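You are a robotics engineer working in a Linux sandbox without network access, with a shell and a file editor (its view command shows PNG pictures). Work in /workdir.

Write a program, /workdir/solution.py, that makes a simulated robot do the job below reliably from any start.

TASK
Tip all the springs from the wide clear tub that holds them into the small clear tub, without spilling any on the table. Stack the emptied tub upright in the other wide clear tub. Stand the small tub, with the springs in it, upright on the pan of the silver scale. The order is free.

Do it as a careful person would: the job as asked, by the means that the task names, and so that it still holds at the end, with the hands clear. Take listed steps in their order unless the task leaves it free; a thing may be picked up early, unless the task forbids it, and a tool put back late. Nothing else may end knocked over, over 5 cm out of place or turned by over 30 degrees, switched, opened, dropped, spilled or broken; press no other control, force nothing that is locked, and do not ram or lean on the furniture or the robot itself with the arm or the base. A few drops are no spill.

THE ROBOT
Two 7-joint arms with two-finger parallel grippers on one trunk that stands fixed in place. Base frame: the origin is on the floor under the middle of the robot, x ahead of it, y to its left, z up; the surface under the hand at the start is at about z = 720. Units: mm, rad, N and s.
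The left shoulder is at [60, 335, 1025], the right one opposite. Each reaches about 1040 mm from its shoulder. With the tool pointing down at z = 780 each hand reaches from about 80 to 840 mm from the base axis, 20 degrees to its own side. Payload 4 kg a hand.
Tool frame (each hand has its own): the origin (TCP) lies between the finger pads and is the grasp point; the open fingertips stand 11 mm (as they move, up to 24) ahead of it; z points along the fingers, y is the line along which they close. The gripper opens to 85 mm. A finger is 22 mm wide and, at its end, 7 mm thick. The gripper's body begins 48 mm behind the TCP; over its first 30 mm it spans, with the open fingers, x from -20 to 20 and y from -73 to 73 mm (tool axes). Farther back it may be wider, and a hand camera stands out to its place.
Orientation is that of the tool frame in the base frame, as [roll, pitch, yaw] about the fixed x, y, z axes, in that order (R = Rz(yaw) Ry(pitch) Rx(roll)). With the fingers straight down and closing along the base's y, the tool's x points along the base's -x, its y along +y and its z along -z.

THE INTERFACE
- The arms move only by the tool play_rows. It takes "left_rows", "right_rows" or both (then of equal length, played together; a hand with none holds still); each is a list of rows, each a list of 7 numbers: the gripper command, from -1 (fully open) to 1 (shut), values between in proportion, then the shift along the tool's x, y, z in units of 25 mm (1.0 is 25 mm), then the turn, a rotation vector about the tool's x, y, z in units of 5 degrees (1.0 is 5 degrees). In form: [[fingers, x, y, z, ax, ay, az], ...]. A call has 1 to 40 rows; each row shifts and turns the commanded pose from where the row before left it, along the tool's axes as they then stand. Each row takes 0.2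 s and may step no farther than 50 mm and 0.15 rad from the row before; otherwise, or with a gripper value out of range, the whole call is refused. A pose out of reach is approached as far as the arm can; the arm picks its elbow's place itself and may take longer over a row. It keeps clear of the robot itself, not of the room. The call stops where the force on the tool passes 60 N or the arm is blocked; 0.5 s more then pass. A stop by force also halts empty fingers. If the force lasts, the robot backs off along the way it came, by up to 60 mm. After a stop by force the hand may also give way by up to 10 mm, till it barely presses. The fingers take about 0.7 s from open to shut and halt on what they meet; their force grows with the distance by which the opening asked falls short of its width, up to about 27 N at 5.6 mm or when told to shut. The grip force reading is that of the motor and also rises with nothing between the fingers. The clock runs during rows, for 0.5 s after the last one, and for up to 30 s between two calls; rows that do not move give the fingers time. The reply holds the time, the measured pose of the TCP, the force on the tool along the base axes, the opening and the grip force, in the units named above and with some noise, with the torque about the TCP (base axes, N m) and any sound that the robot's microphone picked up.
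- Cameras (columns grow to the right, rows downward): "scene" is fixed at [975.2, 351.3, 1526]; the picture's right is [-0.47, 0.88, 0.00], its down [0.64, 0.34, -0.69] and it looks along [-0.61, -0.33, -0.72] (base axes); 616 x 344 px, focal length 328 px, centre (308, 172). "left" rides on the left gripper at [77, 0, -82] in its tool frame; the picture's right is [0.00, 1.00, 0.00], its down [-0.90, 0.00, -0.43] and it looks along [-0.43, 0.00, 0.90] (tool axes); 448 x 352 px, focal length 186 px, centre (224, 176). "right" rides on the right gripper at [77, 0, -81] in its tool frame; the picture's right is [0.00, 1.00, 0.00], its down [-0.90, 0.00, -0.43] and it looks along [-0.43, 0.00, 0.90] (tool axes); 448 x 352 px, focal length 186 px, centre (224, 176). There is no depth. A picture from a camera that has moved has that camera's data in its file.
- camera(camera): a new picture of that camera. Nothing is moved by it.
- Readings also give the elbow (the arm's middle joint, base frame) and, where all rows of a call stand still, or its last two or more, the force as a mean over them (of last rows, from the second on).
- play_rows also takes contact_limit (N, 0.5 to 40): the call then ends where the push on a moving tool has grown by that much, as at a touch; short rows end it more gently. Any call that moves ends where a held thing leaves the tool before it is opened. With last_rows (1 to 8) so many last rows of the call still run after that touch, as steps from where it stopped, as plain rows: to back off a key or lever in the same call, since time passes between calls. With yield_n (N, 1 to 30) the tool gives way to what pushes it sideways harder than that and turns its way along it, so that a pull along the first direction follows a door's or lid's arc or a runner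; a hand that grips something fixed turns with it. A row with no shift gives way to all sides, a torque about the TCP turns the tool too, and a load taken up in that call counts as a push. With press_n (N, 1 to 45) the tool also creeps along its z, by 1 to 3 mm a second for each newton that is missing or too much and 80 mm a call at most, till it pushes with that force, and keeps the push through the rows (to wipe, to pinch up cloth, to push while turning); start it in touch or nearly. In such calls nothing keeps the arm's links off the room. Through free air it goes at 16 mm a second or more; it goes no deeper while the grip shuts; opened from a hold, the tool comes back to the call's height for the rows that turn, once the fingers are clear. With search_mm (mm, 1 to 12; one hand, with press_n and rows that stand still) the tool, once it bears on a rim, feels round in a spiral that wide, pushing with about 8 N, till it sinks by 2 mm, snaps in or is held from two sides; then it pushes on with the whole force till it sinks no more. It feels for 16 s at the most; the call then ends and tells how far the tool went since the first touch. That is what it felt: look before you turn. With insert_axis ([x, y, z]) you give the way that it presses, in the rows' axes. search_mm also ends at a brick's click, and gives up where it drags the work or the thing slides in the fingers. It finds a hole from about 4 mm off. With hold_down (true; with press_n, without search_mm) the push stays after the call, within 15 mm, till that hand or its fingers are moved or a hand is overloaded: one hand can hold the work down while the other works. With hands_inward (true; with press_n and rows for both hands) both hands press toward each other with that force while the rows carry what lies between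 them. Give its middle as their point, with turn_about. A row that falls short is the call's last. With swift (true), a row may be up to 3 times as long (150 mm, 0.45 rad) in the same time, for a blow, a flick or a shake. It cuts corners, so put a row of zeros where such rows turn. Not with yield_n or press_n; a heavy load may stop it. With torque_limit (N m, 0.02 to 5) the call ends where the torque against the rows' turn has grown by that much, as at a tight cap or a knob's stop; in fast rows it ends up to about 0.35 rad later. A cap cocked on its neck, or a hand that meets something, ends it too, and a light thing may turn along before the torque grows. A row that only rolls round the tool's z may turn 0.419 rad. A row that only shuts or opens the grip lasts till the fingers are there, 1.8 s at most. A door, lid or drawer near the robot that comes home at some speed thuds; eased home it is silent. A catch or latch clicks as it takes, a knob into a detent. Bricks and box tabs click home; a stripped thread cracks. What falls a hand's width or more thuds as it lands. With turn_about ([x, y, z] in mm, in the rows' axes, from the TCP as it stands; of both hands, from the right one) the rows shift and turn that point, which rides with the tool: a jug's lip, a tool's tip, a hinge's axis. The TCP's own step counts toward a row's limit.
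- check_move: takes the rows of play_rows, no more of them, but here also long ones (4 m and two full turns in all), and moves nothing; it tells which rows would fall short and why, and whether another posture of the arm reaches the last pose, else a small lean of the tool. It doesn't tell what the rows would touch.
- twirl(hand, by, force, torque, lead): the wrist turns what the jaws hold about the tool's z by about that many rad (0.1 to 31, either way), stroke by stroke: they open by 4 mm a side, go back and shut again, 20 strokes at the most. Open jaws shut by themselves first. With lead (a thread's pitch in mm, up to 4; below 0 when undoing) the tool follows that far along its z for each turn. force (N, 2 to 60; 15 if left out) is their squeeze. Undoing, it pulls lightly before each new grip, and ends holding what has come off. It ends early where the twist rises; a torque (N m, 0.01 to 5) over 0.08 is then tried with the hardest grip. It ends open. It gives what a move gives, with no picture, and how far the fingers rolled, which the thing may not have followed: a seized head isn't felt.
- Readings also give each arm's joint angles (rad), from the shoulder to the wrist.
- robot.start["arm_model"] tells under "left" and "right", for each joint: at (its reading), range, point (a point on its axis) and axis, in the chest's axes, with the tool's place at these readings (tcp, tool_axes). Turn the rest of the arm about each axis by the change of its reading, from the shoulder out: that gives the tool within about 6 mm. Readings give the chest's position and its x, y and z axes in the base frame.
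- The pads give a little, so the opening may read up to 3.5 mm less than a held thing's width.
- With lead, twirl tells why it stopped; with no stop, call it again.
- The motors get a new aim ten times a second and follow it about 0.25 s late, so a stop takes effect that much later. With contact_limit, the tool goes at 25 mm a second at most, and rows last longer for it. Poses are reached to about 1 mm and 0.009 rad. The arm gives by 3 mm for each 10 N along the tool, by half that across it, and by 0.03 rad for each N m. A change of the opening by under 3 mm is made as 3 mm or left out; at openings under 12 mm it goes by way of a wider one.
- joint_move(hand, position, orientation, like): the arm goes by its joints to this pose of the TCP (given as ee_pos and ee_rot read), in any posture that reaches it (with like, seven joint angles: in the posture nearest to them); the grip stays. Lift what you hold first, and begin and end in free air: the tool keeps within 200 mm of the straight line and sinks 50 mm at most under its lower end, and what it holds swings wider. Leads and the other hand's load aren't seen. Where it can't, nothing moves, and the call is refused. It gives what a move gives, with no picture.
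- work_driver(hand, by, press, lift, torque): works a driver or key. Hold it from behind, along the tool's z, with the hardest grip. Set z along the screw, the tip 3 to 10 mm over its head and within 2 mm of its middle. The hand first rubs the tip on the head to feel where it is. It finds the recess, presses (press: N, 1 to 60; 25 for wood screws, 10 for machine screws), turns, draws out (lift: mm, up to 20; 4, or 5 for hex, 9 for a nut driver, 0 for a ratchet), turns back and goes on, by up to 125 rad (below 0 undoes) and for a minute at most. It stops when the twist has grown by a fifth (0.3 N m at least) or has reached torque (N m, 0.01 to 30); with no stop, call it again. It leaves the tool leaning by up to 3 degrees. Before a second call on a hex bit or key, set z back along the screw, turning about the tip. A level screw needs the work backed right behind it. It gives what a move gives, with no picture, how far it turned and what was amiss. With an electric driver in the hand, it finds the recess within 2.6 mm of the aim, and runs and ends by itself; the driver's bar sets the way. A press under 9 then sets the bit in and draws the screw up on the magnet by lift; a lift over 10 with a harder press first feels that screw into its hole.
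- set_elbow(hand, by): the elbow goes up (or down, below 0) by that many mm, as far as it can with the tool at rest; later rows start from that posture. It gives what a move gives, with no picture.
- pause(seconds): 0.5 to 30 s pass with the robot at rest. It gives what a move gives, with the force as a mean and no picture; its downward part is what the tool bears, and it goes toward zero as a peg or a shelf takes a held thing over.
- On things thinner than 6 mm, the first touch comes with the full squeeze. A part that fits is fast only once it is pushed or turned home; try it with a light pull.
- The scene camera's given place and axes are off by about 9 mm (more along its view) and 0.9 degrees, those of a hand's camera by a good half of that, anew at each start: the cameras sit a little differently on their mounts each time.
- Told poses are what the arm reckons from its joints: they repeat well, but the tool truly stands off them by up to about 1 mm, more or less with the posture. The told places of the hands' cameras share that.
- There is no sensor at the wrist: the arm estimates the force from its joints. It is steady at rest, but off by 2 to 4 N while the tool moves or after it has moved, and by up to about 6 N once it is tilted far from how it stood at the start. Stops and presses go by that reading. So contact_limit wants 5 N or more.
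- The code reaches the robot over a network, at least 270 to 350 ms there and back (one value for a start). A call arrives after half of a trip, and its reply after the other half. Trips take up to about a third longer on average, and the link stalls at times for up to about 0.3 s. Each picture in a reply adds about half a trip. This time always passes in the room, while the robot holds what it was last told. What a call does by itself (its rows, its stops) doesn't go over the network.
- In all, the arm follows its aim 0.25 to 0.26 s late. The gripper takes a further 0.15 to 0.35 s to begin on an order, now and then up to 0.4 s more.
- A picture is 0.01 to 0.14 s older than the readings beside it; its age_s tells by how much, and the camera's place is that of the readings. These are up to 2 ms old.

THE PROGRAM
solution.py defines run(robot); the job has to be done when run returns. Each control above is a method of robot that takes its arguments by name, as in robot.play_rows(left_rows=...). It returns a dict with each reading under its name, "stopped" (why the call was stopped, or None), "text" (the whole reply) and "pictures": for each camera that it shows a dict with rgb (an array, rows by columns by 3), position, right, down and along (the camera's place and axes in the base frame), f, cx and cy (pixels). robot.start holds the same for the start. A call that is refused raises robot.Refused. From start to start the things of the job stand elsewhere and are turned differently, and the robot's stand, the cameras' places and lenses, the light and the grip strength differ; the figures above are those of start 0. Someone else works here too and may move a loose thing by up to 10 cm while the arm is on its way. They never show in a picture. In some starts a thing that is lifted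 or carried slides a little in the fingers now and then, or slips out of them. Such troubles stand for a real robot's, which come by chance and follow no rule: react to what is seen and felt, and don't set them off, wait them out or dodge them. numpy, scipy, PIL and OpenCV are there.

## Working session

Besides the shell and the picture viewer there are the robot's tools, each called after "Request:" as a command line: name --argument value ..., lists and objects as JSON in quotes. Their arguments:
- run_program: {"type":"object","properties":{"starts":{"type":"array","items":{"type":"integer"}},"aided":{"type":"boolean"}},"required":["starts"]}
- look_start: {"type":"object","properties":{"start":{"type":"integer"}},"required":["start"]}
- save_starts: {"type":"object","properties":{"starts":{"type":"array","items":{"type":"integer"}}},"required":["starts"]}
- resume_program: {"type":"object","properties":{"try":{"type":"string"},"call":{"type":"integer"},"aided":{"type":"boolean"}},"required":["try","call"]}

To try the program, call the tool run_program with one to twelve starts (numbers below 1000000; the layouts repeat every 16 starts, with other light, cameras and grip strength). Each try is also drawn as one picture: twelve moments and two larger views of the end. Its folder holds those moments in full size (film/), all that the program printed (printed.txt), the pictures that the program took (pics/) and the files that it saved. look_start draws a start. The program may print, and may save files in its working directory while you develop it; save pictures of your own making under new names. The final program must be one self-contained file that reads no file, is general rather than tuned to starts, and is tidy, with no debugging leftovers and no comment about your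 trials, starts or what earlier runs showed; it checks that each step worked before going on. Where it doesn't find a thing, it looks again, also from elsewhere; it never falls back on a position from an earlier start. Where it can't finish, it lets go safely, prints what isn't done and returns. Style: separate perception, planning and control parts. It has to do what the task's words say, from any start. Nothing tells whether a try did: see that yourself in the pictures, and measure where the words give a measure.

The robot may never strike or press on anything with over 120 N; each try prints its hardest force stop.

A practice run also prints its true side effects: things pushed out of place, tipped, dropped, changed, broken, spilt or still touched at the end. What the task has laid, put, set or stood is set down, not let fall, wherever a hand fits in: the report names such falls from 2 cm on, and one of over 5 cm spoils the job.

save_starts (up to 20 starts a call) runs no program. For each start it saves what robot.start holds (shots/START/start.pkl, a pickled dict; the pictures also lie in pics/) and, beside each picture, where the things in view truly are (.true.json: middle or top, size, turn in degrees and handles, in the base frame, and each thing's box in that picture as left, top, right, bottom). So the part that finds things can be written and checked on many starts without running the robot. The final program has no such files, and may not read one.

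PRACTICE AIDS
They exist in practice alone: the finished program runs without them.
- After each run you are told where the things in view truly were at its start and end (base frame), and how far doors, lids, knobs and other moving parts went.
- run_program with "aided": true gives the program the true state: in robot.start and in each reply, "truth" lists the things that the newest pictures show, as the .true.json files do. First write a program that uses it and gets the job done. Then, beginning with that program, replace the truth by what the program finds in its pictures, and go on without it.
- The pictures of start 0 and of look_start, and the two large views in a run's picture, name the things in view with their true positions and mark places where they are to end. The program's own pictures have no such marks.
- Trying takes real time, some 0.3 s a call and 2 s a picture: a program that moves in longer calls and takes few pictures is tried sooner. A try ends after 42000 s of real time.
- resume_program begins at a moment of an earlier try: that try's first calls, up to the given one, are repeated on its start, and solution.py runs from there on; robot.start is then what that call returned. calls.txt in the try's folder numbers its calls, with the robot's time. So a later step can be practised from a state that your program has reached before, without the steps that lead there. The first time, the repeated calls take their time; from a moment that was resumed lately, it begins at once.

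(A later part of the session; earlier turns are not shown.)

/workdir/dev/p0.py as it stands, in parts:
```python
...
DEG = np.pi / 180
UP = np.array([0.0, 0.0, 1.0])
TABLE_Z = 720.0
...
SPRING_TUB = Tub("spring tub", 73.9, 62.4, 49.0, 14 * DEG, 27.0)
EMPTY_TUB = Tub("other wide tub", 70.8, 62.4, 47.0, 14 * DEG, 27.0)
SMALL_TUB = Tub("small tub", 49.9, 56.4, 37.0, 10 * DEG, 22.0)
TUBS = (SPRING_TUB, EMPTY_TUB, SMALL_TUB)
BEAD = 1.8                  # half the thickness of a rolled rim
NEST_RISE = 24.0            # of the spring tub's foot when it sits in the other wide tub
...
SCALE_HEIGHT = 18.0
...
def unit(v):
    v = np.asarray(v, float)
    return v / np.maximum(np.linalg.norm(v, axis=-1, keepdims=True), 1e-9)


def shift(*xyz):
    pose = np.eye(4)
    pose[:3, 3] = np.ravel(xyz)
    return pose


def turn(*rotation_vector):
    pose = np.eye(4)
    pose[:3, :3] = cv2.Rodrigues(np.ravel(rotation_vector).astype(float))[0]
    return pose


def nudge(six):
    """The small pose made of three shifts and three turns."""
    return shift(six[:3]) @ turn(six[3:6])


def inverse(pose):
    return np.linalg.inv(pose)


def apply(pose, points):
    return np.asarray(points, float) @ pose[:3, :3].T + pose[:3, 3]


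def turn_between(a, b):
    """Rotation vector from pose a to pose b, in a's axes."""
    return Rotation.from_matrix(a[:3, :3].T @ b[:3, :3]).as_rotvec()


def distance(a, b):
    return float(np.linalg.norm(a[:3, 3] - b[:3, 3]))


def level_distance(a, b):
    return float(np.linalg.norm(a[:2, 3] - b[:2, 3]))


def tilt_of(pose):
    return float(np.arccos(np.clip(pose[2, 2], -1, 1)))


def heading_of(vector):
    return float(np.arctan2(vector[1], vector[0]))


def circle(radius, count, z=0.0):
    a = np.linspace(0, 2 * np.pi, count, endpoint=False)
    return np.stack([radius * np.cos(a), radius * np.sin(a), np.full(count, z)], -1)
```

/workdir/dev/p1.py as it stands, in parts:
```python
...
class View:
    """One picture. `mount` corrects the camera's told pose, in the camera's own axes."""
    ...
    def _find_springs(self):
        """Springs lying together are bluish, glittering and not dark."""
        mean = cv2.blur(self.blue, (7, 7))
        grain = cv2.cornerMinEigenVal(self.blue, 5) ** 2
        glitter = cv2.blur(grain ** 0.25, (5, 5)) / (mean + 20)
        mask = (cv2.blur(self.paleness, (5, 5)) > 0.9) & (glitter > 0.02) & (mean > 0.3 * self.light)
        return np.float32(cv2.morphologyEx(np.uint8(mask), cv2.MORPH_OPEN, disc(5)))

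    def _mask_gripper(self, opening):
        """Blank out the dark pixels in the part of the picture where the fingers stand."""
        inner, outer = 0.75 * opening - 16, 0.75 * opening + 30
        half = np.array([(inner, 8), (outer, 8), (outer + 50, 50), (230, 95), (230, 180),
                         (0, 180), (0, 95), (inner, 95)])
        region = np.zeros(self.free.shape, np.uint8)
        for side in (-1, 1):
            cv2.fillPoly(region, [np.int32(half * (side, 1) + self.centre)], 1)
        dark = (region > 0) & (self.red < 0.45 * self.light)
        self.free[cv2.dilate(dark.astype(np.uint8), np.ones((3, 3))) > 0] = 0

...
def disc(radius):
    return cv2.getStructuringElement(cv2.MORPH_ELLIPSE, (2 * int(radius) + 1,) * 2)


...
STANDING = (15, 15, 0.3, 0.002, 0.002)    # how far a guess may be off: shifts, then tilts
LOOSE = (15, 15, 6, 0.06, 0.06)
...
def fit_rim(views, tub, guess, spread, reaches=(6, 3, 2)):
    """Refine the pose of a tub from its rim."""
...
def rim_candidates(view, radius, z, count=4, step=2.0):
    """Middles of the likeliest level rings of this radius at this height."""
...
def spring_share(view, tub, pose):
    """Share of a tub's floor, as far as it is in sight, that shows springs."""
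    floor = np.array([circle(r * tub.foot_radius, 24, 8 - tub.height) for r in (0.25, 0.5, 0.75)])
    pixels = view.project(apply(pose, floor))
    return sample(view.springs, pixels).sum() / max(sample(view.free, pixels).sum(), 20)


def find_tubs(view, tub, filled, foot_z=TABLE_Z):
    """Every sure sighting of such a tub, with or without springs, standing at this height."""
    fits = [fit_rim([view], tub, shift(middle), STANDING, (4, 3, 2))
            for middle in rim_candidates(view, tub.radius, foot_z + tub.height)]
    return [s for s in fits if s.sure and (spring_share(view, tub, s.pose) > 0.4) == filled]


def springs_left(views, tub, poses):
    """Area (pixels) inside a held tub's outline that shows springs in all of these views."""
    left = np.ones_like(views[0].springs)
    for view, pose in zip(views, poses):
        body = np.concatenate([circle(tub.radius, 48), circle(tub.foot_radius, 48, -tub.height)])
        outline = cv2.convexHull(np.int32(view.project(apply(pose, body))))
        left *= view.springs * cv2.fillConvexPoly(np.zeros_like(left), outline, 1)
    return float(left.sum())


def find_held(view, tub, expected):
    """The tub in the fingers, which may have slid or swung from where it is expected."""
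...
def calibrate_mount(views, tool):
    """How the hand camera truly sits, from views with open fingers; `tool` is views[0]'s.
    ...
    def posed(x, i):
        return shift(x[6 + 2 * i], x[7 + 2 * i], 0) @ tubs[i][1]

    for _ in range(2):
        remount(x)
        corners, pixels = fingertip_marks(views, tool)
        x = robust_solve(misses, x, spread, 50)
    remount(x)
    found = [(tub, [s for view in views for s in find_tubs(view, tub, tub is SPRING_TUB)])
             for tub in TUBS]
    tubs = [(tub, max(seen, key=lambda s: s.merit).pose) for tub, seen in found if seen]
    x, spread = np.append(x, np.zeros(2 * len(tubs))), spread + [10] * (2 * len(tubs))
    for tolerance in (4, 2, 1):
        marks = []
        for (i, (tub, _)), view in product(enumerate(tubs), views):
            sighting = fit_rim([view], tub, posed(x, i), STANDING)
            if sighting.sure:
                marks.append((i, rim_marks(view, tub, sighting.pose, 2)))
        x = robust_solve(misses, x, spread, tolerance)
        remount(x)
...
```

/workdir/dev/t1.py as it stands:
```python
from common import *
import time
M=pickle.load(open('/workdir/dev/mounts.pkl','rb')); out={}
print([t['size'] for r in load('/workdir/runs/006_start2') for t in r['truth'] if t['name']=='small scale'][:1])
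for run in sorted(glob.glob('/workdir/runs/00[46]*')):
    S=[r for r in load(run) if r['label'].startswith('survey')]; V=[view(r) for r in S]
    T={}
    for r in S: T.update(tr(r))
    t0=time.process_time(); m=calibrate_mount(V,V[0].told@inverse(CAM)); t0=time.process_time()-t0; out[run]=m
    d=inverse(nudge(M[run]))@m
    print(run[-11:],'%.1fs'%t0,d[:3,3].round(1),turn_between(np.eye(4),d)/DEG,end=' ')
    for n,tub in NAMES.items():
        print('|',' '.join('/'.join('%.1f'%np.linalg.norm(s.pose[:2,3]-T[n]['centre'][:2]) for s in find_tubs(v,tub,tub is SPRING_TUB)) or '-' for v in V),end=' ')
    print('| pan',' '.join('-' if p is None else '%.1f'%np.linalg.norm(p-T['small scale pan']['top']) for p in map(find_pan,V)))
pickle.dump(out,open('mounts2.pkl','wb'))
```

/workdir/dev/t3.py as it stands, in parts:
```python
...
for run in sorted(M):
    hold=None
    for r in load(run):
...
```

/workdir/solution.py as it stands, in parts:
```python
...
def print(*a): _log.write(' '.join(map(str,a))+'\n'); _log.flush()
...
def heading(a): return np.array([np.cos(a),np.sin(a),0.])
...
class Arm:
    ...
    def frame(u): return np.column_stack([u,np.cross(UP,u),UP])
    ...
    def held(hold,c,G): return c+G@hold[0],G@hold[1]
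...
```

```bash
cd /workdir/dev; python3 - <<'E'
s=open('p1.py').read()
a,b=s.index('        mean = cv2.blur(self.blue'),s.index('    def _mask_gripper')
s=s[:a]+'''        paleness, green, blue = (cv2.blur(c, (7, 7)) for c in (self.paleness, self.green, self.blue))
        grain = np.abs(self.green - cv2.medianBlur(self.green, 5))
        glitter = cv2.medianBlur(np.uint8(np.minimum(4 * grain, 255)), 7) / (4 * green + 80)
        mask = (paleness > 1.0) & (green > 0.36 * self.light) & (green > 0.72 * blue) & (glitter > 0.025)
        return np.float32(cv2.morphologyEx(np.uint8(mask), cv2.MORPH_OPEN, disc(2)))

'''+s[b:]
s=s.replace("50.0,","49.0,").replace("43.0,","42.0,").replace("6.6)","6.5)")
a,b=s.index('def find_tubs'),s.index('def springs_left')
s=s[:a]+'''def fit_standing(view, tub, guess, reaches=(6, 3, 2)):
    """Fit a tub that stands as guessed or, if that suits the picture better, askew."""
    as_guessed = fit_rim([view], tub, guess, STANDING, reaches)
    if as_guessed.support > 0.85:
        return as_guessed
    askew = fit_rim([view], tub, as_guessed.pose, LOOSE, (6, 4, 3, 2))
    return askew if askew.support > max(0.85, as_guessed.support + 0.1) else as_guessed


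def find_tub(views, tub, foot_heights=(TABLE_Z,), filled=None, taken=()):
    """The pose of this tub on which the views agree best, or None.

    `filled` says whether it must show springs; `taken` lists the poses of other tubs.
    """
    found = []
    for view, foot_z in product(views, foot_heights):
        for middle in rim_candidates(view, tub.radius, foot_z + tub.height):
            seen = fit_standing(view, tub, shift(middle), (4, 3, 2))
            if (seen.sure and filled in (None, spring_share(view, tub, seen.pose) > 0.4)
                    and all(distance(seen.pose, other) > 15 for other in taken)
                    and not any(v is view and distance(seen.pose, s.pose) < 5 for v, s in found)):
                found.append((view, seen))

    def backing(seen):
        return seen.merit + sum(s.merit for _, s in found if distance(s.pose, seen.pose) < 8)

    return max((seen for _, seen in found), key=backing).pose if found else None


'''+s[b:]
a,b=s.index('    found = [(tub, [s for'),s.index('    x, spread = np.append')
s=s[:a]+'''    found = [(tub, find_tub(views, tub, filled=tub is SPRING_TUB)) for tub in TUBS]
    tubs = [(tub, pose) for tub, pose in found if pose is not None]
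'''+s[b:]
open('p1.py','w').write(s)
E
cat > p2.py <<'E'


# ---------------------------------------------------------------- planning

SHOULDER = np.array([60.0, -335.0, 1025.0])     # of the right arm, which does the work
WORK_POSTURE = [0.19, 0.55, -1.11, 1.35, 0.49, 1.53, 1.89]  # elbow out, room to turn the hand
WRIST = np.array([0.0, 0.0, -310.0])            # in the tool's frame
LOWEST_WRIST_Z = TABLE_Z + 105
TRAVEL_Z = TABLE_Z + 160                        # of the empty hand
CARRY_Z = TABLE_Z + 42                          # of a carried tub's foot, over the small parts
SHUT_TIP = 24.0                                 # of the shut fingertips ahead of the TCP
HOVER = 90.0                                    # of the hand back from its grip, to look
LIP_OFFSET = 12.0                               # of the pouring lip short of the small tub's middle
POUR_TILTS = np.array([30, 50, 60, 67, 74, 80, 86, 92, 98, 104, 110, 116, 122]) * DEG
EXTRA_TILTS = np.array([128, 134]) * DEG

# Places of the hand camera and turns of the hand (degrees) that cover the work area.
SURVEY = [((290, 0, 1150), 0), ((560, -120, 1070), -10), ((660, -80, 1090), -170),
          ((610, 60, 1060), -90), ((330, 160, 1060), -50)]
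WIDER_SURVEY = [((300, 220, 1130), 0), ((330, -200, 1130), 0), ((600, -330, 1100), -10),
                ((620, -120, 1100), -90), ((560, 130, 1050), -20)]


def hand_down(position, yaw):
    return shift(position) @ turn(0, 0, yaw) @ turn(0, np.pi, 0)


def survey_pose(place, degrees):
    return hand_down(place, degrees * DEG) @ shift(-77, 0, 82)


def facing(pose, heading):
    """The same tub pose with its x toward this heading."""
    way = pose[:3, :3].T @ [np.cos(heading), np.sin(heading), 0]
    return pose @ turn(0, 0, heading_of(way))


def upright(tub, place, foot_z, heading):
    return shift(place[0], place[1], foot_z + tub.height) @ turn(0, 0, heading)


def pinch(tub):
    """The tool's pose, in the tub's frame, with one finger on each side of the wall."""
    at_rim = shift(tub.radius - 4, 0, 0) @ turn(0, tub.lean, 0) @ hand_down((0, 0, 0), np.pi / 2)
    return at_rim @ shift(0, 0, tub.grip_depth - SHUT_TIP)


def grip_left(tub, hold):
    """How far the fingertips reach under the rim; `hold` is the tub in the tool's frame."""
    return SHUT_TIP - apply(hold, [tub.radius - 4, 0, 0])[2]


def blend(a, b, share, anchor=(0, 0, 0)):
    """A tool pose between a and b. The anchor (tool frame) goes straight, and the hand
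    turns about the vertical the way round that its last joint allows."""
    yaws = [(heading_of(p[:3, 0]) + np.pi / 2) % (2 * np.pi) for p in (a, b)]
    rest_a, rest_b = turn(0, 0, -yaws[0]) @ a, turn(0, 0, -yaws[1]) @ b
    pose = (turn(0, 0, yaws[0] + share * (yaws[1] - yaws[0])) @ rest_a
            @ turn(share * turn_between(rest_a, rest_b)))
    pose[:3, 3] += (1 - share) * apply(a, anchor) + share * apply(b, anchor) - apply(pose, anchor)
    return pose


def eased_path(start, waypoints, step, turn_step, anchor=(0, 0, 0)):
    """One pose a row through the waypoints, starting and stopping gently at each."""
    path = []
    for a, b in zip([start, *waypoints], waypoints):
        rough = [blend(a, b, share, anchor) for share in np.linspace(0, 1, 5)]
        rows = sum(max(distance(p, q) / step, np.linalg.norm(turn_between(p, q)) / turn_step)
                   for p, q in zip(rough, rough[1:]))
        count = np.arange(1, int(np.ceil(rows + min(2, rows))) + 1)
        shares = np.cumsum(np.minimum(np.minimum(count, count[::-1]), 3))
        path += [blend(a, b, share / shares[-1], anchor) for share in shares]
    return path


def rows_for(start, path, grip):
    return [[grip, *map(float, (inverse(a) @ b)[:3, 3] / 25), *map(float, turn_between(a, b) / (5 * DEG))]
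            for a, b in zip([start, *path], path)]


def grip_headings(tub, pose, others):
    """Sides on which to hold a tub at this pose, best first: toward the shoulder, which
    leans the hand away from the robot, and clear of the other tubs."""
    def cost(heading):
        finger = apply(facing(pose, heading), [tub.radius + 25, 0, 0])
        gaps = [np.linalg.norm(finger[:2] - at[:2, 3]) - other.radius for other, at in others
                if level_distance(pose, at) > 30]
        return abs(heading - home) / DEG + sum(3 * max(0, 45 - gap) for gap in gaps)

    home = heading_of(SHOULDER - pose[:3, 3]) - 10 * DEG
    return sorted(home + np.arange(-90, 91, 15) * DEG, key=cost)


def gap_to_tub(tub, pose, points):
    """The least distance of these points from the tub's body; below 0 within it."""
    local = apply(inverse(pose), points)
    profile = np.float32([(-99, BEAD), (tub.radius + BEAD, BEAD), (tub.radius + BEAD, -BEAD),
                          (tub.radius - 3, -10), (tub.foot_radius + 2, -tub.height), (-99, -tub.height)])
    return -max(cv2.pointPolygonTest(profile, (float(np.hypot(x, y)), float(z)), True)
                for x, y, z in local)


def pour_pose(small, other, heading, tilt):
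    """The spring tub tilted over the small tub, its lip as low as the standing rims allow."""
    rims = np.concatenate([apply(small, circle(SMALL_TUB.radius, 48)),
                           apply(other, circle(EMPTY_TUB.radius, 48))])
    margin = BEAD + np.interp(tilt, [40 * DEG, 70 * DEG], [11, 3])
    lowest = (shift(small[:3, 3]) @ turn(0, 0, heading) @ shift(LIP_OFFSET, 0, 0)
              @ turn(0, -tilt, 0) @ shift(SPRING_TUB.radius, 0, 0))
    floor = max(0.0, LOWEST_WRIST_Z - apply(lowest @ pinch(SPRING_TUB), WRIST)[2])
    rise = 110.0
    for _ in range(12):
        rise = max(floor, rise - gap_to_tub(SPRING_TUB, shift(rise * UP) @ lowest, rims) + margin)
    return shift(rise * UP) @ lowest


def pour_headings(small, other):
    """Sides of the small tub from which to pour, best first. The level hand then lies across
    the arm's line of reach, its wrist at an easy distance from the shoulder."""
    def cost(heading):
        wrist = apply(pour_pose(small, other, heading, 105 * DEG) @ pinch(SPRING_TUB), WRIST)
        span = np.linalg.norm((wrist - SHOULDER)[:2])
        crowding = 150 - level_distance(pour_pose(small, other, heading, 0), other)
        return abs(heading - across) / DEG + max(0, 370 - span, span - 620) + max(0, crowding) / 2

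    across = heading_of(small[:3, 3] - SHOULDER) + 62 * DEG
    return sorted(across + np.arange(-40, 61, 10) * DEG, key=cost)


def carry_route(tub, start, goal, others):
    """Upright tub poses from start to over the goal: low and round the other tubs where
    there is a way, else over them."""
    a, b = start[:2, 3], goal[:2, 3]

    def passable(via):
        line = np.concatenate([np.linspace(a, via, 25), np.linspace(via, b, 25)])
        for other, at in others:
            gaps = np.linalg.norm(line - at[:2, 3], axis=1) - other.radius - tub.radius
            if gaps.min() < max(0, min(25, gaps[0] - 0.5, gaps[-1] - 0.5)):
                return False
        return True

    def legs(via):
        return np.linalg.norm(via - a), np.linalg.norm(b - via)

    detours = [a + share * (b - a) + side * unit(b - a)[::-1] * (-1, 1)
               for share in (0, 0.25, 0.5, 0.75, 1) for side in range(-200, 201, 20)]
    via = next((v for v in [b] + sorted(detours, key=lambda v: sum(legs(v))) if passable(v)), None)
    foot_z = max(CARRY_Z, goal[2, 3] - tub.height)
    if via is None:
        via, foot_z = b, max(foot_z, *(at[2, 3] + 18 for _, at in others))
    first, last = (heading_of(p[:3, 0]) % (2 * np.pi) for p in (start, goal))
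    route = [upright(tub, a, foot_z, first), upright(tub, b, foot_z, last)]
    if via is not b:
        route.insert(1, upright(tub, via, foot_z, first + (last - first) * legs(via)[0] / sum(legs(via))))
    return route
E
cat > p3.py <<'E'


# ----------------------------------------------------------------- control

class Setback(Exception):
    """A step did not go as planned."""


class Arm:
    """Moves one arm along poses and keeps its readings."""

    def __init__(self, robot, side):
        self.robot, self.side, self.grip = robot, side, -1.0
        self._read(robot.start)
        self.aim = self.pose

    def _read(self, reply):
        rotation = Rotation.from_euler("xyz", reply[f"{self.side}_ee_rot"])
        self.pose = shift(reply[f"{self.side}_ee_pos"]) @ turn(rotation.as_rotvec())
        self.opening = reply[f"{self.side}_opening"]

    def _rows(self, path):
        return {f"{self.side}_rows": rows_for(self.aim, path, self.grip)}

    def play(self, path, **options):
        """Go through these poses, one a row. Returns why it ended early, or None."""
        for first in range(0, len(path), 40):
            part = path[first:first + 40]
            reply = self.robot.play_rows(**self._rows(part), **options)
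            self._read(reply)
            self.aim = part[-1]
            short = (distance(self.pose, self.aim) > 6
                     or np.linalg.norm(turn_between(self.pose, self.aim)) > 3 * DEG)
            if reply["stopped"] or short:
                self.aim = self.pose
                return reply["stopped"] or "the arm fell short"
        return None

    def follow(self, path, **options):
        ended = self.play(path, **options)
        if ended:
            raise Setback(ended)

    def go(self, *waypoints, step=35.0, turn_step=0.13, anchor=(0, 0, 0), **options):
        self.follow(eased_path(self.aim, waypoints, step, turn_step, anchor), **options)

    def travel_route(self, goal):
        """Waypoints that keep the empty hand over the tubs on its way."""
        ends = (self.aim, goal) if level_distance(self.aim, goal) > 15 else ()
        return [shift((TRAVEL_Z - p[2, 3]) * UP) @ p for p in ends if p[2, 3] < TRAVEL_Z - 15] + [goal]

    def travel(self, goal):
        self.go(*self.travel_route(goal))

    def reaches(self, waypoints):
        """Whether the arm can pass through these poses from where it is."""
        path = []
        for a, b in zip([self.aim, *waypoints], waypoints):
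            path += [blend(a, b, 0.5), b]
        try:
            return "every row is in reach" in self.robot.check_move(**self._rows(path))["text"]
        except self.robot.Refused:
            return False

    def take_posture(self, goal, joints):
        angles = Rotation.from_matrix(goal[:3, :3]).as_euler("xyz")
        reply = self.robot.joint_move(hand=self.side, position=goal[:3, 3].tolist(),
                                      orientation=angles.tolist(), like=joints)
        self._read(reply)
        self.aim = self.pose

    def set_opening(self, opening):
        self.grip = 1 - 2 * opening / 85
        self.follow([self.aim] * 2)


class Job:
    """The three steps, each checked; after a setback it looks at the table anew and goes on."""

    def __init__(self, robot):
        self.robot = robot
        self.arm, self.idle_arm = Arm(robot, "right"), Arm(robot, "left")
        self.camera_to_tool = inverse(View(robot.start["pictures"]["right"]).told) @ self.arm.pose
        self.mount = None       # the hand camera's correction
        self.poses = {}         # where each tub stands, or last stood
        self.pan = None
        self.held = None        # the tub in the fingers
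        self.hold = None        # its pose in the tool's frame
        self.pouring = None     # heading and tilt while the spring tub is tipped
        self.pour_begun = self.emptied = False

    # Looking

    def look(self):
        picture = self.robot.camera(camera="right")["pictures"]["right"]
        return View(picture, self.mount, self.arm.opening)

    def tool_in(self, view):
        return view.told @ self.camera_to_tool

    def others(self, tub):
        return [(t, pose) for t, pose in self.poses.items() if t not in (tub, self.held)]

    def search(self, views, tub):
        """Find a tub, wherever it can stand at this stage of the job."""
        feet = [TABLE_Z]
        if self.emptied and tub is not EMPTY_TUB:
            feet.append(TABLE_Z + (SCALE_HEIGHT if tub is SMALL_TUB else NEST_RISE))
        filled = tub is (SMALL_TUB if self.emptied else SPRING_TUB)
        if self.pour_begun and not self.emptied and tub is not EMPTY_TUB:
            filled = None
        return find_tub(views, tub, feet, filled, [pose for _, pose in self.others(tub)])

    def survey(self):
        """Find the three tubs and the pan with the empty hand."""
        self.arm.set_opening(85)
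        self.rise()
        self.settle_posture()
        views = [self.view_from(*station) for station in SURVEY]
        if self.mount is None:
            self.mount = calibrate_mount(views, self.tool_in(views[0]))
        self.poses, further = {}, list(WIDER_SURVEY)
        while True:
            for tub in (EMPTY_TUB, SPRING_TUB, SMALL_TUB):
                if tub not in self.poses and (pose := self.search(views, tub)) is not None:
                    self.poses[tub] = pose
            pans = [pan for pan in map(find_pan, views) if pan is not None]
            if pans:
                self.pan = np.median(pans, 0)
            missing = [t.name for t in TUBS if t not in self.poses] + ["scale"] * (self.pan is None)
            if not missing:
                return
            if not further:
                raise Setback("not found: " + ", ".join(missing))
            views = [self.view_from(*further.pop(0))]

    def view_from(self, place, degrees):
        self.arm.travel(survey_pose(place, degrees))
        return self.look()

    def track(self, view, tub):
        """Update where a standing tub is; returns how far that is from where it was."""
        before = self.poses[tub]
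        seen = fit_standing(view, tub, before)
        if seen.support > 0.7 and seen.in_sight > 0.25:
            self.poses[tub] = seen.pose
        elif seen.support < 0.55 and seen.in_sight > 0.25:
            pose = self.search([view], tub)
            if pose is None:
                raise Setback(f"the {tub.name} is no longer where it was")
            self.poses[tub] = pose
        return level_distance(before, self.poses[tub])

    def check_hold(self):
        """Measure how the tub sits in the fingers; returns the view that was used."""
        view, tub = self.look(), self.held
        tool = self.tool_in(view)
        seen = find_held(view, tub, tool @ self.hold)
        if seen.support > 0.7 and seen.in_sight > 0.25:
            hold = inverse(tool) @ seen.pose
            self.hold = hold @ turn(0, 0, heading_of(inverse(hold)[:3, 3]))
        if self.arm.opening < 1.5:
            raise Setback(f"the {tub.name} is not in the fingers")
        return view

    def require_firm_hold(self):
        swing = turn_between(inverse(pinch(self.held)), self.hold)
        if grip_left(self.held, self.hold) < 14 or np.linalg.norm(swing[:2]) > 14 * DEG:
            raise Setback(f"the {self.held.name} has slid in the fingers")

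    # Handling

    def rise(self):
        self.arm.go(shift(max(0.0, TRAVEL_Z + 100 - self.arm.aim[2, 3]) * UP) @ self.arm.aim)

    def settle_posture(self):
        """Bring the arm into its working posture, where it is or at a survey station."""
        for goal in (survey_pose(*SURVEY[0]), self.arm.aim, survey_pose(*SURVEY[1])):
            try:
                return self.arm.take_posture(goal, WORK_POSTURE)
            except self.robot.Refused:
                continue

    def first_in_reach(self, choices, waypoints_for, what):
        for choice in choices:
            if self.arm.reaches(waypoints_for(choice)):
                return choice
        raise Setback(f"{what} is out of reach")

    def pick(self, tub):
        """Pinch a tub by its wall and lift it, following it if it is moved meanwhile."""
        def grip(heading, back=0.0):
            return facing(self.poses[tub], heading) @ pinch(tub) @ shift(0, 0, -back)

        self.arm.set_opening(26)
        for _ in range(4):
            side = self.first_in_reach(grip_headings(tub, self.poses[tub], self.others(tub)),
                                       lambda h: self.arm.travel_route(grip(h, HOVER)) + [grip(h)],
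                                       f"the {tub.name}")
            self.arm.travel(grip(side, HOVER))
            if self.track(self.look(), tub) > 12:
                continue
            hover = self.arm.aim
            self.arm.go(grip(side, tub.grip_depth + 12), step=15)
            if self.track(self.look(), tub) < 8:
                touched = self.arm.play(eased_path(self.arm.aim, [grip(side)], 5, 0.05), contact_limit=9)
                if self.track(self.look(), tub) < 6 and not touched:
                    break
            self.arm.go(hover, step=15)
        else:
            raise Setback(f"the fingers did not get round the wall of the {tub.name}")
        self.held, self.hold = tub, inverse(self.arm.aim) @ facing(self.poses[tub], side)
        self.arm.set_opening(0)
        self.check_hold()
        self.arm.go(shift(20 * UP) @ self.arm.aim, step=6)
        self.check_hold()
        self.require_firm_hold()

    def held_pose(self):
        return self.arm.aim @ self.hold

    def tools_for(self, tub_poses):
        return [pose @ inverse(self.hold) for pose in tub_poses]

    def carry(self, *tub_poses):
        self.arm.go(*self.tools_for(tub_poses), step=20, turn_step=0.1, anchor=self.hold[:3, 3])

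    def route_to(self, goal):
        return carry_route(self.held, self.held_pose(), goal, self.others(self.held))

    def bring_over(self, place, foot_z, clearance, what):
        """Carry the held tub to over a place on which it can then be set down."""
        tub = self.held

        def route(heading):
            return self.route_to(upright(tub, place, foot_z + clearance, heading))

        side = self.first_in_reach(grip_headings(tub, upright(tub, place, foot_z, 0), self.others(tub)),
                                   lambda h: self.tools_for(route(h) + [upright(tub, place, foot_z, h)]),
                                   what)
        self.carry(*route(side))

    def set_down(self, place, foot_z):
        """Lower the held tub till it stands, let go and back off."""
        tub, side = self.held, heading_of(self.held_pose()[:3, 0])
        self.carry(upright(tub, place, self.held_pose()[2, 3] - tub.height, side),
                   upright(tub, place, foot_z + 16, side))
        self.check_hold()
        self.poses[tub] = upright(tub, place, foot_z, side)
        down = self.tools_for([shift(8 * UP) @ self.poses[tub], self.poses[tub]])
        self.arm.play(eased_path(self.arm.aim, down, 4, 0.03), contact_limit=7)
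        self.let_go()

    def let_go(self):
        self.held = None
        self.arm.set_opening(18)
        self.arm.go(self.arm.aim @ shift(0, 0, -HOVER), step=12)

    def free_the_hand(self):
        """Put a held tub back where it stood."""
        if self.held and self.arm.opening >= 1.5:
            if self.pouring:
                self.tip_back()
            stood = self.poses[self.held]
            foot_z = stood[2, 3] - self.held.height
            self.check_hold()
            if level_distance(stood, self.held_pose()) > 20:
                self.bring_over(stood[:3, 3], foot_z, 25, "the tub's old place")
            self.set_down(stood[:3, 3], foot_z)
        elif self.held:
            self.let_go()
        self.pouring = None

    # The steps

    def pour_poses(self, side, tilts):
        return [pour_pose(self.poses[SMALL_TUB], self.poses[EMPTY_TUB], side, tilt) for tilt in tilts]

    def tip(self, goal, step):
        """Tilt the spring tub about its lip; new measurements are blended in on the way."""
        side, tilt = self.pouring
        tilts = np.linspace(tilt, goal, int(np.ceil(abs(goal - tilt) / step)) + 2)
        path = self.tools_for(self.pour_poses(side, tilts))
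        error = inverse(path[0]) @ self.arm.aim
        six = np.append(error[:3, 3], turn_between(path[0], self.arm.aim))
        fade = np.clip(1 - np.arange(len(path)) / min(5, len(path) - 1), 0, 1)
        try:
            self.arm.follow([pose @ nudge(share * six) for pose, share in zip(path, fade)][1:])
        finally:
            self.pouring = side, tilt_of(self.held_pose())

    def tip_back(self):
        self.tip(0.0, 4 * DEG)
        self.pouring = None

    def pour(self):
        """Tip the springs slowly into the small tub, till none is seen in the spring tub."""
        def approach(heading):
            start = self.pour_poses(heading, [0.0])[0]
            beside = start @ shift(SMALL_TUB.radius + 15, 0, 0)
            return self.route_to(upright(SPRING_TUB, beside[:3, 3], CARRY_Z, heading)) + [beside, start]

        self.pick(SPRING_TUB)
        for _ in range(3):
            side = self.first_in_reach(
                pour_headings(self.poses[SMALL_TUB], self.poses[EMPTY_TUB]),
                lambda h: self.tools_for(approach(h) + self.pour_poses(h, POUR_TILTS[::2])), "the small tub")
            self.carry(*approach(side)[:-1])
            if self.track(self.check_hold(), SMALL_TUB) < 15:
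                break
        else:
            raise Setback("the small tub does not stay in its place")
        self.require_firm_hold()
        self.carry(*self.pour_poses(side, [0.0]))
        self.pouring, self.pour_begun = (side, 0.0), True
        views, poses = [], []
        for tilt in (*POUR_TILTS, *EXTRA_TILTS):
            self.require_firm_hold()
            self.tip(tilt, (2.0 if tilt <= 50 * DEG else 0.5) * DEG)
            views.append(self.check_hold())
            poses.append(self.tool_in(views[-1]) @ self.hold)
            if tilt >= POUR_TILTS[-1] and springs_left(views[-2:], SPRING_TUB, poses[-2:]) < 20:
                self.emptied = True
                break
            if self.track(views[-1], SMALL_TUB) > 15:
                raise Setback("the small tub has moved")
        self.tip_back()
        if not self.emptied:
            raise Setback("springs are left in the spring tub")

    def stack(self):
        """Nest the emptied tub in the other wide tub."""
        if self.held is None:
            self.pick(SPRING_TUB)
        for _ in range(3):
            self.bring_over(self.poses[EMPTY_TUB][:3, 3], TABLE_Z + NEST_RISE, 58, "the other wide tub")
            if self.track(self.check_hold(), EMPTY_TUB) < 15:
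                break
        else:
            raise Setback("the other wide tub does not stay in its place")
        self.set_down(self.poses[EMPTY_TUB][:3, 3], TABLE_Z + NEST_RISE)
        view = self.look()
        self.track(view, EMPTY_TUB)
        self.confirm(view, SPRING_TUB)
        if not self.stacked():
            raise Setback("the emptied tub does not sit upright in the other one")

    def weigh(self):
        """Stand the small tub on the pan."""
        self.pick(SMALL_TUB)
        self.bring_over(self.pan, self.pan[2], 24, "the scale")
        self.check_hold()
        self.set_down(self.pan, self.pan[2])
        self.confirm(self.look(), SMALL_TUB)
        if not self.on_pan():
            raise Setback("the small tub does not stand on the pan")

    def confirm(self, view, tub):
        """Measure how a tub stands that has just been let go."""
        seen = fit_rim([view], tub, self.poses.pop(tub), LOOSE, (8, 5, 3, 2))
        if not seen.sure:
            raise Setback(f"the {tub.name} is not seen where it was set down")
        self.poses[tub] = seen.pose

    def stacked(self):
        upper, lower = self.poses.get(SPRING_TUB), self.poses.get(EMPTY_TUB)
        return (upper is not None and lower is not None and level_distance(upper, lower) < 12
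                and tilt_of(upper) < 7 * DEG and upper[2, 3] - lower[2, 3] < NEST_RISE + 10)

    def on_pan(self):
        small = self.poses.get(SMALL_TUB)
        return (small is not None and self.pan is not None and tilt_of(small) < 7 * DEG
                and level_distance(small, shift(self.pan)) < 22)

    def undone(self):
        steps = [(self.emptied, "the springs are not all tipped into the small tub"),
                 (self.stacked(), "the emptied tub is not stacked in the other wide tub"),
                 (self.on_pan(), "the small tub is not on the scale's pan")]
        return [text for done, text in steps if not done]

    def attempt(self):
        """Look at the table and do what is still to be done."""
        self.idle_arm.go(hand_down(IDLE_PLACE, 45 * DEG))
        self.survey()
        if not self.emptied:
            self.pour()
        if not self.stacked():
            self.stack()
        if not self.on_pan():
            self.weigh()

    def tried(self, action):
        try:
            action()
            return True
        except (Setback, self.robot.Refused) as setback:
            print(f"Setback: {setback}")
            return False

    def do(self):
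        for _ in range(6):
            if self.tried(self.attempt) and not self.undone():
                break
            if not any(self.tried(self.free_the_hand) for _ in range(3)):
                self.tried(self.let_go)
        self.tried(self.rise)
        print("Not done: " + "; ".join(self.undone()) if self.undone() else "Done.")


def run(robot):
    Job(robot).do()
E
sed -i 's/^WRIST = /IDLE_PLACE = (330, 520, 1150)                   # of the left hand, out of the way\nWRIST = /' p2.py
cat > rec.py <<'E'


# ---- practice recording
def run(robot):
    import pickle, sys
    log = open('log.txt', 'w'); shots = []
    def say(*a): log.write(' '.join(map(str, a)) + '\n'); log.flush()
    def where():
        f, names = sys._getframe(2), []
        while f:
            if f.f_code.co_name in ('survey', 'pick', 'pour', 'stack', 'weigh', 'set_down', 'free_the_hand', 'check_hold', 'let_go', 'tip', 'bring_over', 'review'): names.append(f.f_code.co_name)
            f = f.f_back
        return '.'.join(names[::-1])
    def state():
        j = job[0]
        t = ' '.join(f"{t.name[:3]}{np.round(p[:3,3]).astype(int).tolist()}/{tilt_of(p)/DEG:.0f}" for t, p in j.poses.items() if t is not j.held)
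        if j.held:
            h = j.held_pose(); t += f" held mid{np.round(apply(h,[0,0,-j.held.height/2])).astype(int).tolist()}/{tilt_of(h)/DEG:.0f} depth {grip_left(j.held,j.hold):.1f} swing {np.round(turn_between(inverse(pinch(j.held)), j.hold)/DEG,1).tolist()}"
        return t
    class Spy:
        start, Refused = robot.start, robot.Refused
        def __getattr__(s, name):
            def call(**k):
                w = where()
                if last[0] == 'camera': say('   belief', state())
                last[0] = name
                try: r = getattr(robot, name)(**k)
                except robot.Refused as e: say(n[0], name, w, 'REFUSED', e); raise
                n[0] += 1
                if name == 'camera':
                    j = job[0]
                    shots.append({**r, 'label': w, 'call': n[0], 'right_opening': j.arm.opening, 'mount': j.mount, 'hold': j.hold, 'held': j.held and j.held.name, 'poses': {t.name: p for t, p in j.poses.items()}, 'c2t': j.camera_to_tool, 'pan': j.pan})
                    say(n[0], 'SNAP', len(shots) - 1, w, ' '.join(f"{t['name'][:7]}{[int(c) for c in t['centre']]}/{t['tilt']}" for t in r.get('truth', []) if t['name'].endswith('tub')))
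                elif name == 'check_move': say(n[0], name, w, r['text'][:150].replace('\n', ' '))
                else:
                    h = 'left' if 'left_rows' in k else 'right'
                    extra = [l for l in r['text'].split('\n') if not l.startswith(('left', 'right', 'time', 'chest'))]
                    say(n[0], w, 't', r['time'], r[h + '_ee_pos'], 'F', r[h + '_contact_force'], 'o', r[h + '_opening'], 'q', np.round(r[h + '_joint angles'], 1).tolist(), *extra)
                return r
            return call
    job, n, last = [None], [0], [None]
    job[0] = Job(Spy())
    try: globals().get('experiment', Job.do)(job[0])
    finally:
        say('   belief', state(), 'pan', job[0].pan)
        pickle.dump(shots, open('shots.pkl', 'wb'))
E
cat > build.sh <<'E'
#!/bin/bash
cd /workdir/dev; cat p0.py p1.py p2.py p3.py "$@" > ../solution.py; python3 -m py_compile ../solution.py
E
chmod +x build.sh; ./build.sh rec.py
sed -i "s/for s in find_tubs(v,tub,tub is SPRING_TUB))/for s in [Sighting(find_tub([v],tub,filled=tub is SPRING_TUB),0,0,0)] if s.pose is not None)/" t1.py; python3 t1.py; sed -i 's/^    hold=None/    hold=None\n    if run[-7:] in("_start5","_start9","start13"): continue/; s/in(.pour122.,.back.)/in("pour122","pour110")/' t3.py; python3 t3.py | cut -c1-150 | grep -v "pour[3578]\|stack [il]\|scale [no]"
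python3 -c "
from common import *
import time; t=time.time()
for th in (0,15,30,45,60,70,80,90,100,110,116,122,134):
    P=pour_pose(shift(430,-130,776.4),shift(620,-180,782.4),np.pi/2,th*DEG); print(th,round(apply(P,[-73.9,0,0])[2]-776.4,1),end='; ')
print(time.time()-t)"
```

```text
[[170.0, 220.0, 18.0]]
/004_start0 2.7s [ 0.1  0.1 -0.2] [-0.08  0.08  0.13] | - - - - | 1.4 1.2 2.0 1.2 | 3.0 1.3 1.4 2.5 | pan - - - 1.8
/004_start6 2.7s [-0.5 -0.8 -0. ] [-0.25  0.08  0.34] | 2.1 - 3.5 1.6 | 2.2 0.8 1.4 1.3 | 5.2 2.6 3.5 - | pan - - - 2.4
006_start10 2.9s [-0.9 -1.4 -0.8] [-0.14  0.19  0.23] | 2.4 - - - | 1.5 - 2.3 2.0 | 1.4 0.8 0.7 0.9 | pan 3.9 1.9 0.8 1.9
006_start11 2.8s [ 0.1  0.7 -0.2] [-0.06  0.08  0.01] | 1.4 - - 2.1 | 2.4 - 1.8 2.3 | 4.8 2.6 2.3 2.2 | pan 1.3 2.8 2.1 -
006_start13 2.8s [1.5 0.4 0.4] [ 0.27 -0.41 -0.26] | 2.0 - - - | 2.1 - - - | 3.9 2.1 2.1 2.1 | pan 3.4 3.1 3.1 3.1
/006_start2 2.7s [-0.8  0.2  0.5] [-0.    0.12  0.09] | 0.5 - - 0.5 | 1.1 - 1.4 2.1 | 1.8 1.2 0.9 1.0 | pan 2.7 1.6 1.3 -
/006_start3 2.8s [-0.7 -0.7  0.2] [-0.09  0.1   0.09] | 0.4 - - - | 1.2 - 2.0 1.6 | 1.6 0.3 0.4 0.4 | pan 4.4 3.5 1.3 -
/006_start4 2.8s [-1.4  0.5  0.5] [-0.08  0.2   0.19] | 1.6 - - 2.1 | 2.3 - 2.0 2.4 | 3.9 1.8 2.2 1.9 | pan - 1.1 1.8 -
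/006_start5 3.0s [0.4 0.7 0.7] [ 0.11 -0.59 -0.44] | 4.1 - - - | 5.3 4.4 4.7 4.7 | 2.6 4.8 5.1 5.1 | pan 5.1 - 6.2 6.2
/006_start7 2.9s [-0.1 -0.6  0.4] [-0.09  0.07  0.04] | 1.1 - - - | 1.6 - 2.5 2.0 | 2.4 0.6 0.6 0.6 | pan 4.3 2.0 1.8 -
/006_start8 2.6s [-0.8 -0.8 -0.4] [-0.15  0.14  0.14] | 1.0 - - - | 0.9 1.1 1.6 1.3 | - 0.4 0.9 0.5 | pan 1.2 - 1.8 -
/006_start9 2.7s [-0.3  0.5 -0.8] [0.23 0.2  0.04] | 1.5 - - - | 1.5 1.4 1.3 1.7 | 1.4 0.3 0.3 0.2 | pan 4.5 2.6 2.7 2.9
gripped cle  mean [-1.5 -1.1  1.2 -0. ] max [2.7 2.7 2.  0.7] min sup/sight/share [0.93 0.37 0.97] 
lifted clea  mean [-1.5 -1.1  1.2  0.1] max [2.8 2.2 1.9 0.7] min sup/sight/share [0.92 0.4  0.97] 
pour0        mean [ 0.6  1.7  1.2 -0. ] max [1.3 3.5 3.6 1. ] min sup/sight/share [0.98 0.38 0.9 ] 
pour90       mean [ 0.  -0.2  1.3  0.2] max [0.8 1.2 2.2 0.6] min sup/sight/share [0.9  0.43 0.  ] 
pour100      mean [ 0.  -0.2  1.1  0.3] max [1.1 1.4 1.8 0.7] min sup/sight/share [0.87 0.44 0.  ] 
pour110      mean [-0.1 -0.1  1.   0.1] max [0.9 1.3 1.8 0.9] min sup/sight/share [0.81 0.42 0.  ] [4007 6281  395  262   38   48  355  126  172]
pour122      mean [-0.3 -0.9  1.   0.4] max [1.4 1.9 1.8 1.1] min sup/sight/share [0.75 0.5  0.  ] [ 506 1067  108  180  132  160  218  159  130]
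back         mean [ 0.6  1.   0.6 -0.2] max [1.3 3.  1.5 0.8] min sup/sight/share [1.   0.5  0.03] 
stack above  mean [-0.3 -0.   0.4 -0. ] max [2.4 1.3 1.9 1.1] min sup/sight/share [0.92 0.59 0.  ] 
stack done   mean [-0.2  0.1  0.5  0.1] max [1.2 0.9 1.3 0.4] min sup/sight/share [0.9  0.88 0.  ] 
gripped sma  mean [-0.5  0.1  0.1  0.4] max [1.9 0.8 1.6 1.3] min sup/sight/share [0.98 0.42 0.8 ] 
lifted smal  mean [-0.5 -0.   0.7  0.5] max [3.6 1.4 2.7 1.4] min sup/sight/share [0.96 0.42 0.84] 
scale above  mean [-1.  -0.1  0.7  0.3] max [3.2 2.  2.2 0.8] min sup/sight/share [0.94 0.42 0.83] 
scale done   mean [ 0.8 -0.2 -0.6  0.6] max [1.7 1.3 1.9 1.2] min sup/sight/share [0.97 0.53 1.  ] 
raised       mean [-1.2 -0.7  0.8 -0. ] max [2.6 1.3 1.8 0.5] min sup/sight/share [0.98 0.39 0.89] 
11
0 75.2; 15 67.1; 30 48.4; 45 30.4; 60 14.5; 70 5.0; 80 0.0; 90 0.0; 100 0.0; 110 0.0; 116 0.0; 122 21.5; 134 98.7; 0.035303354263305664
```

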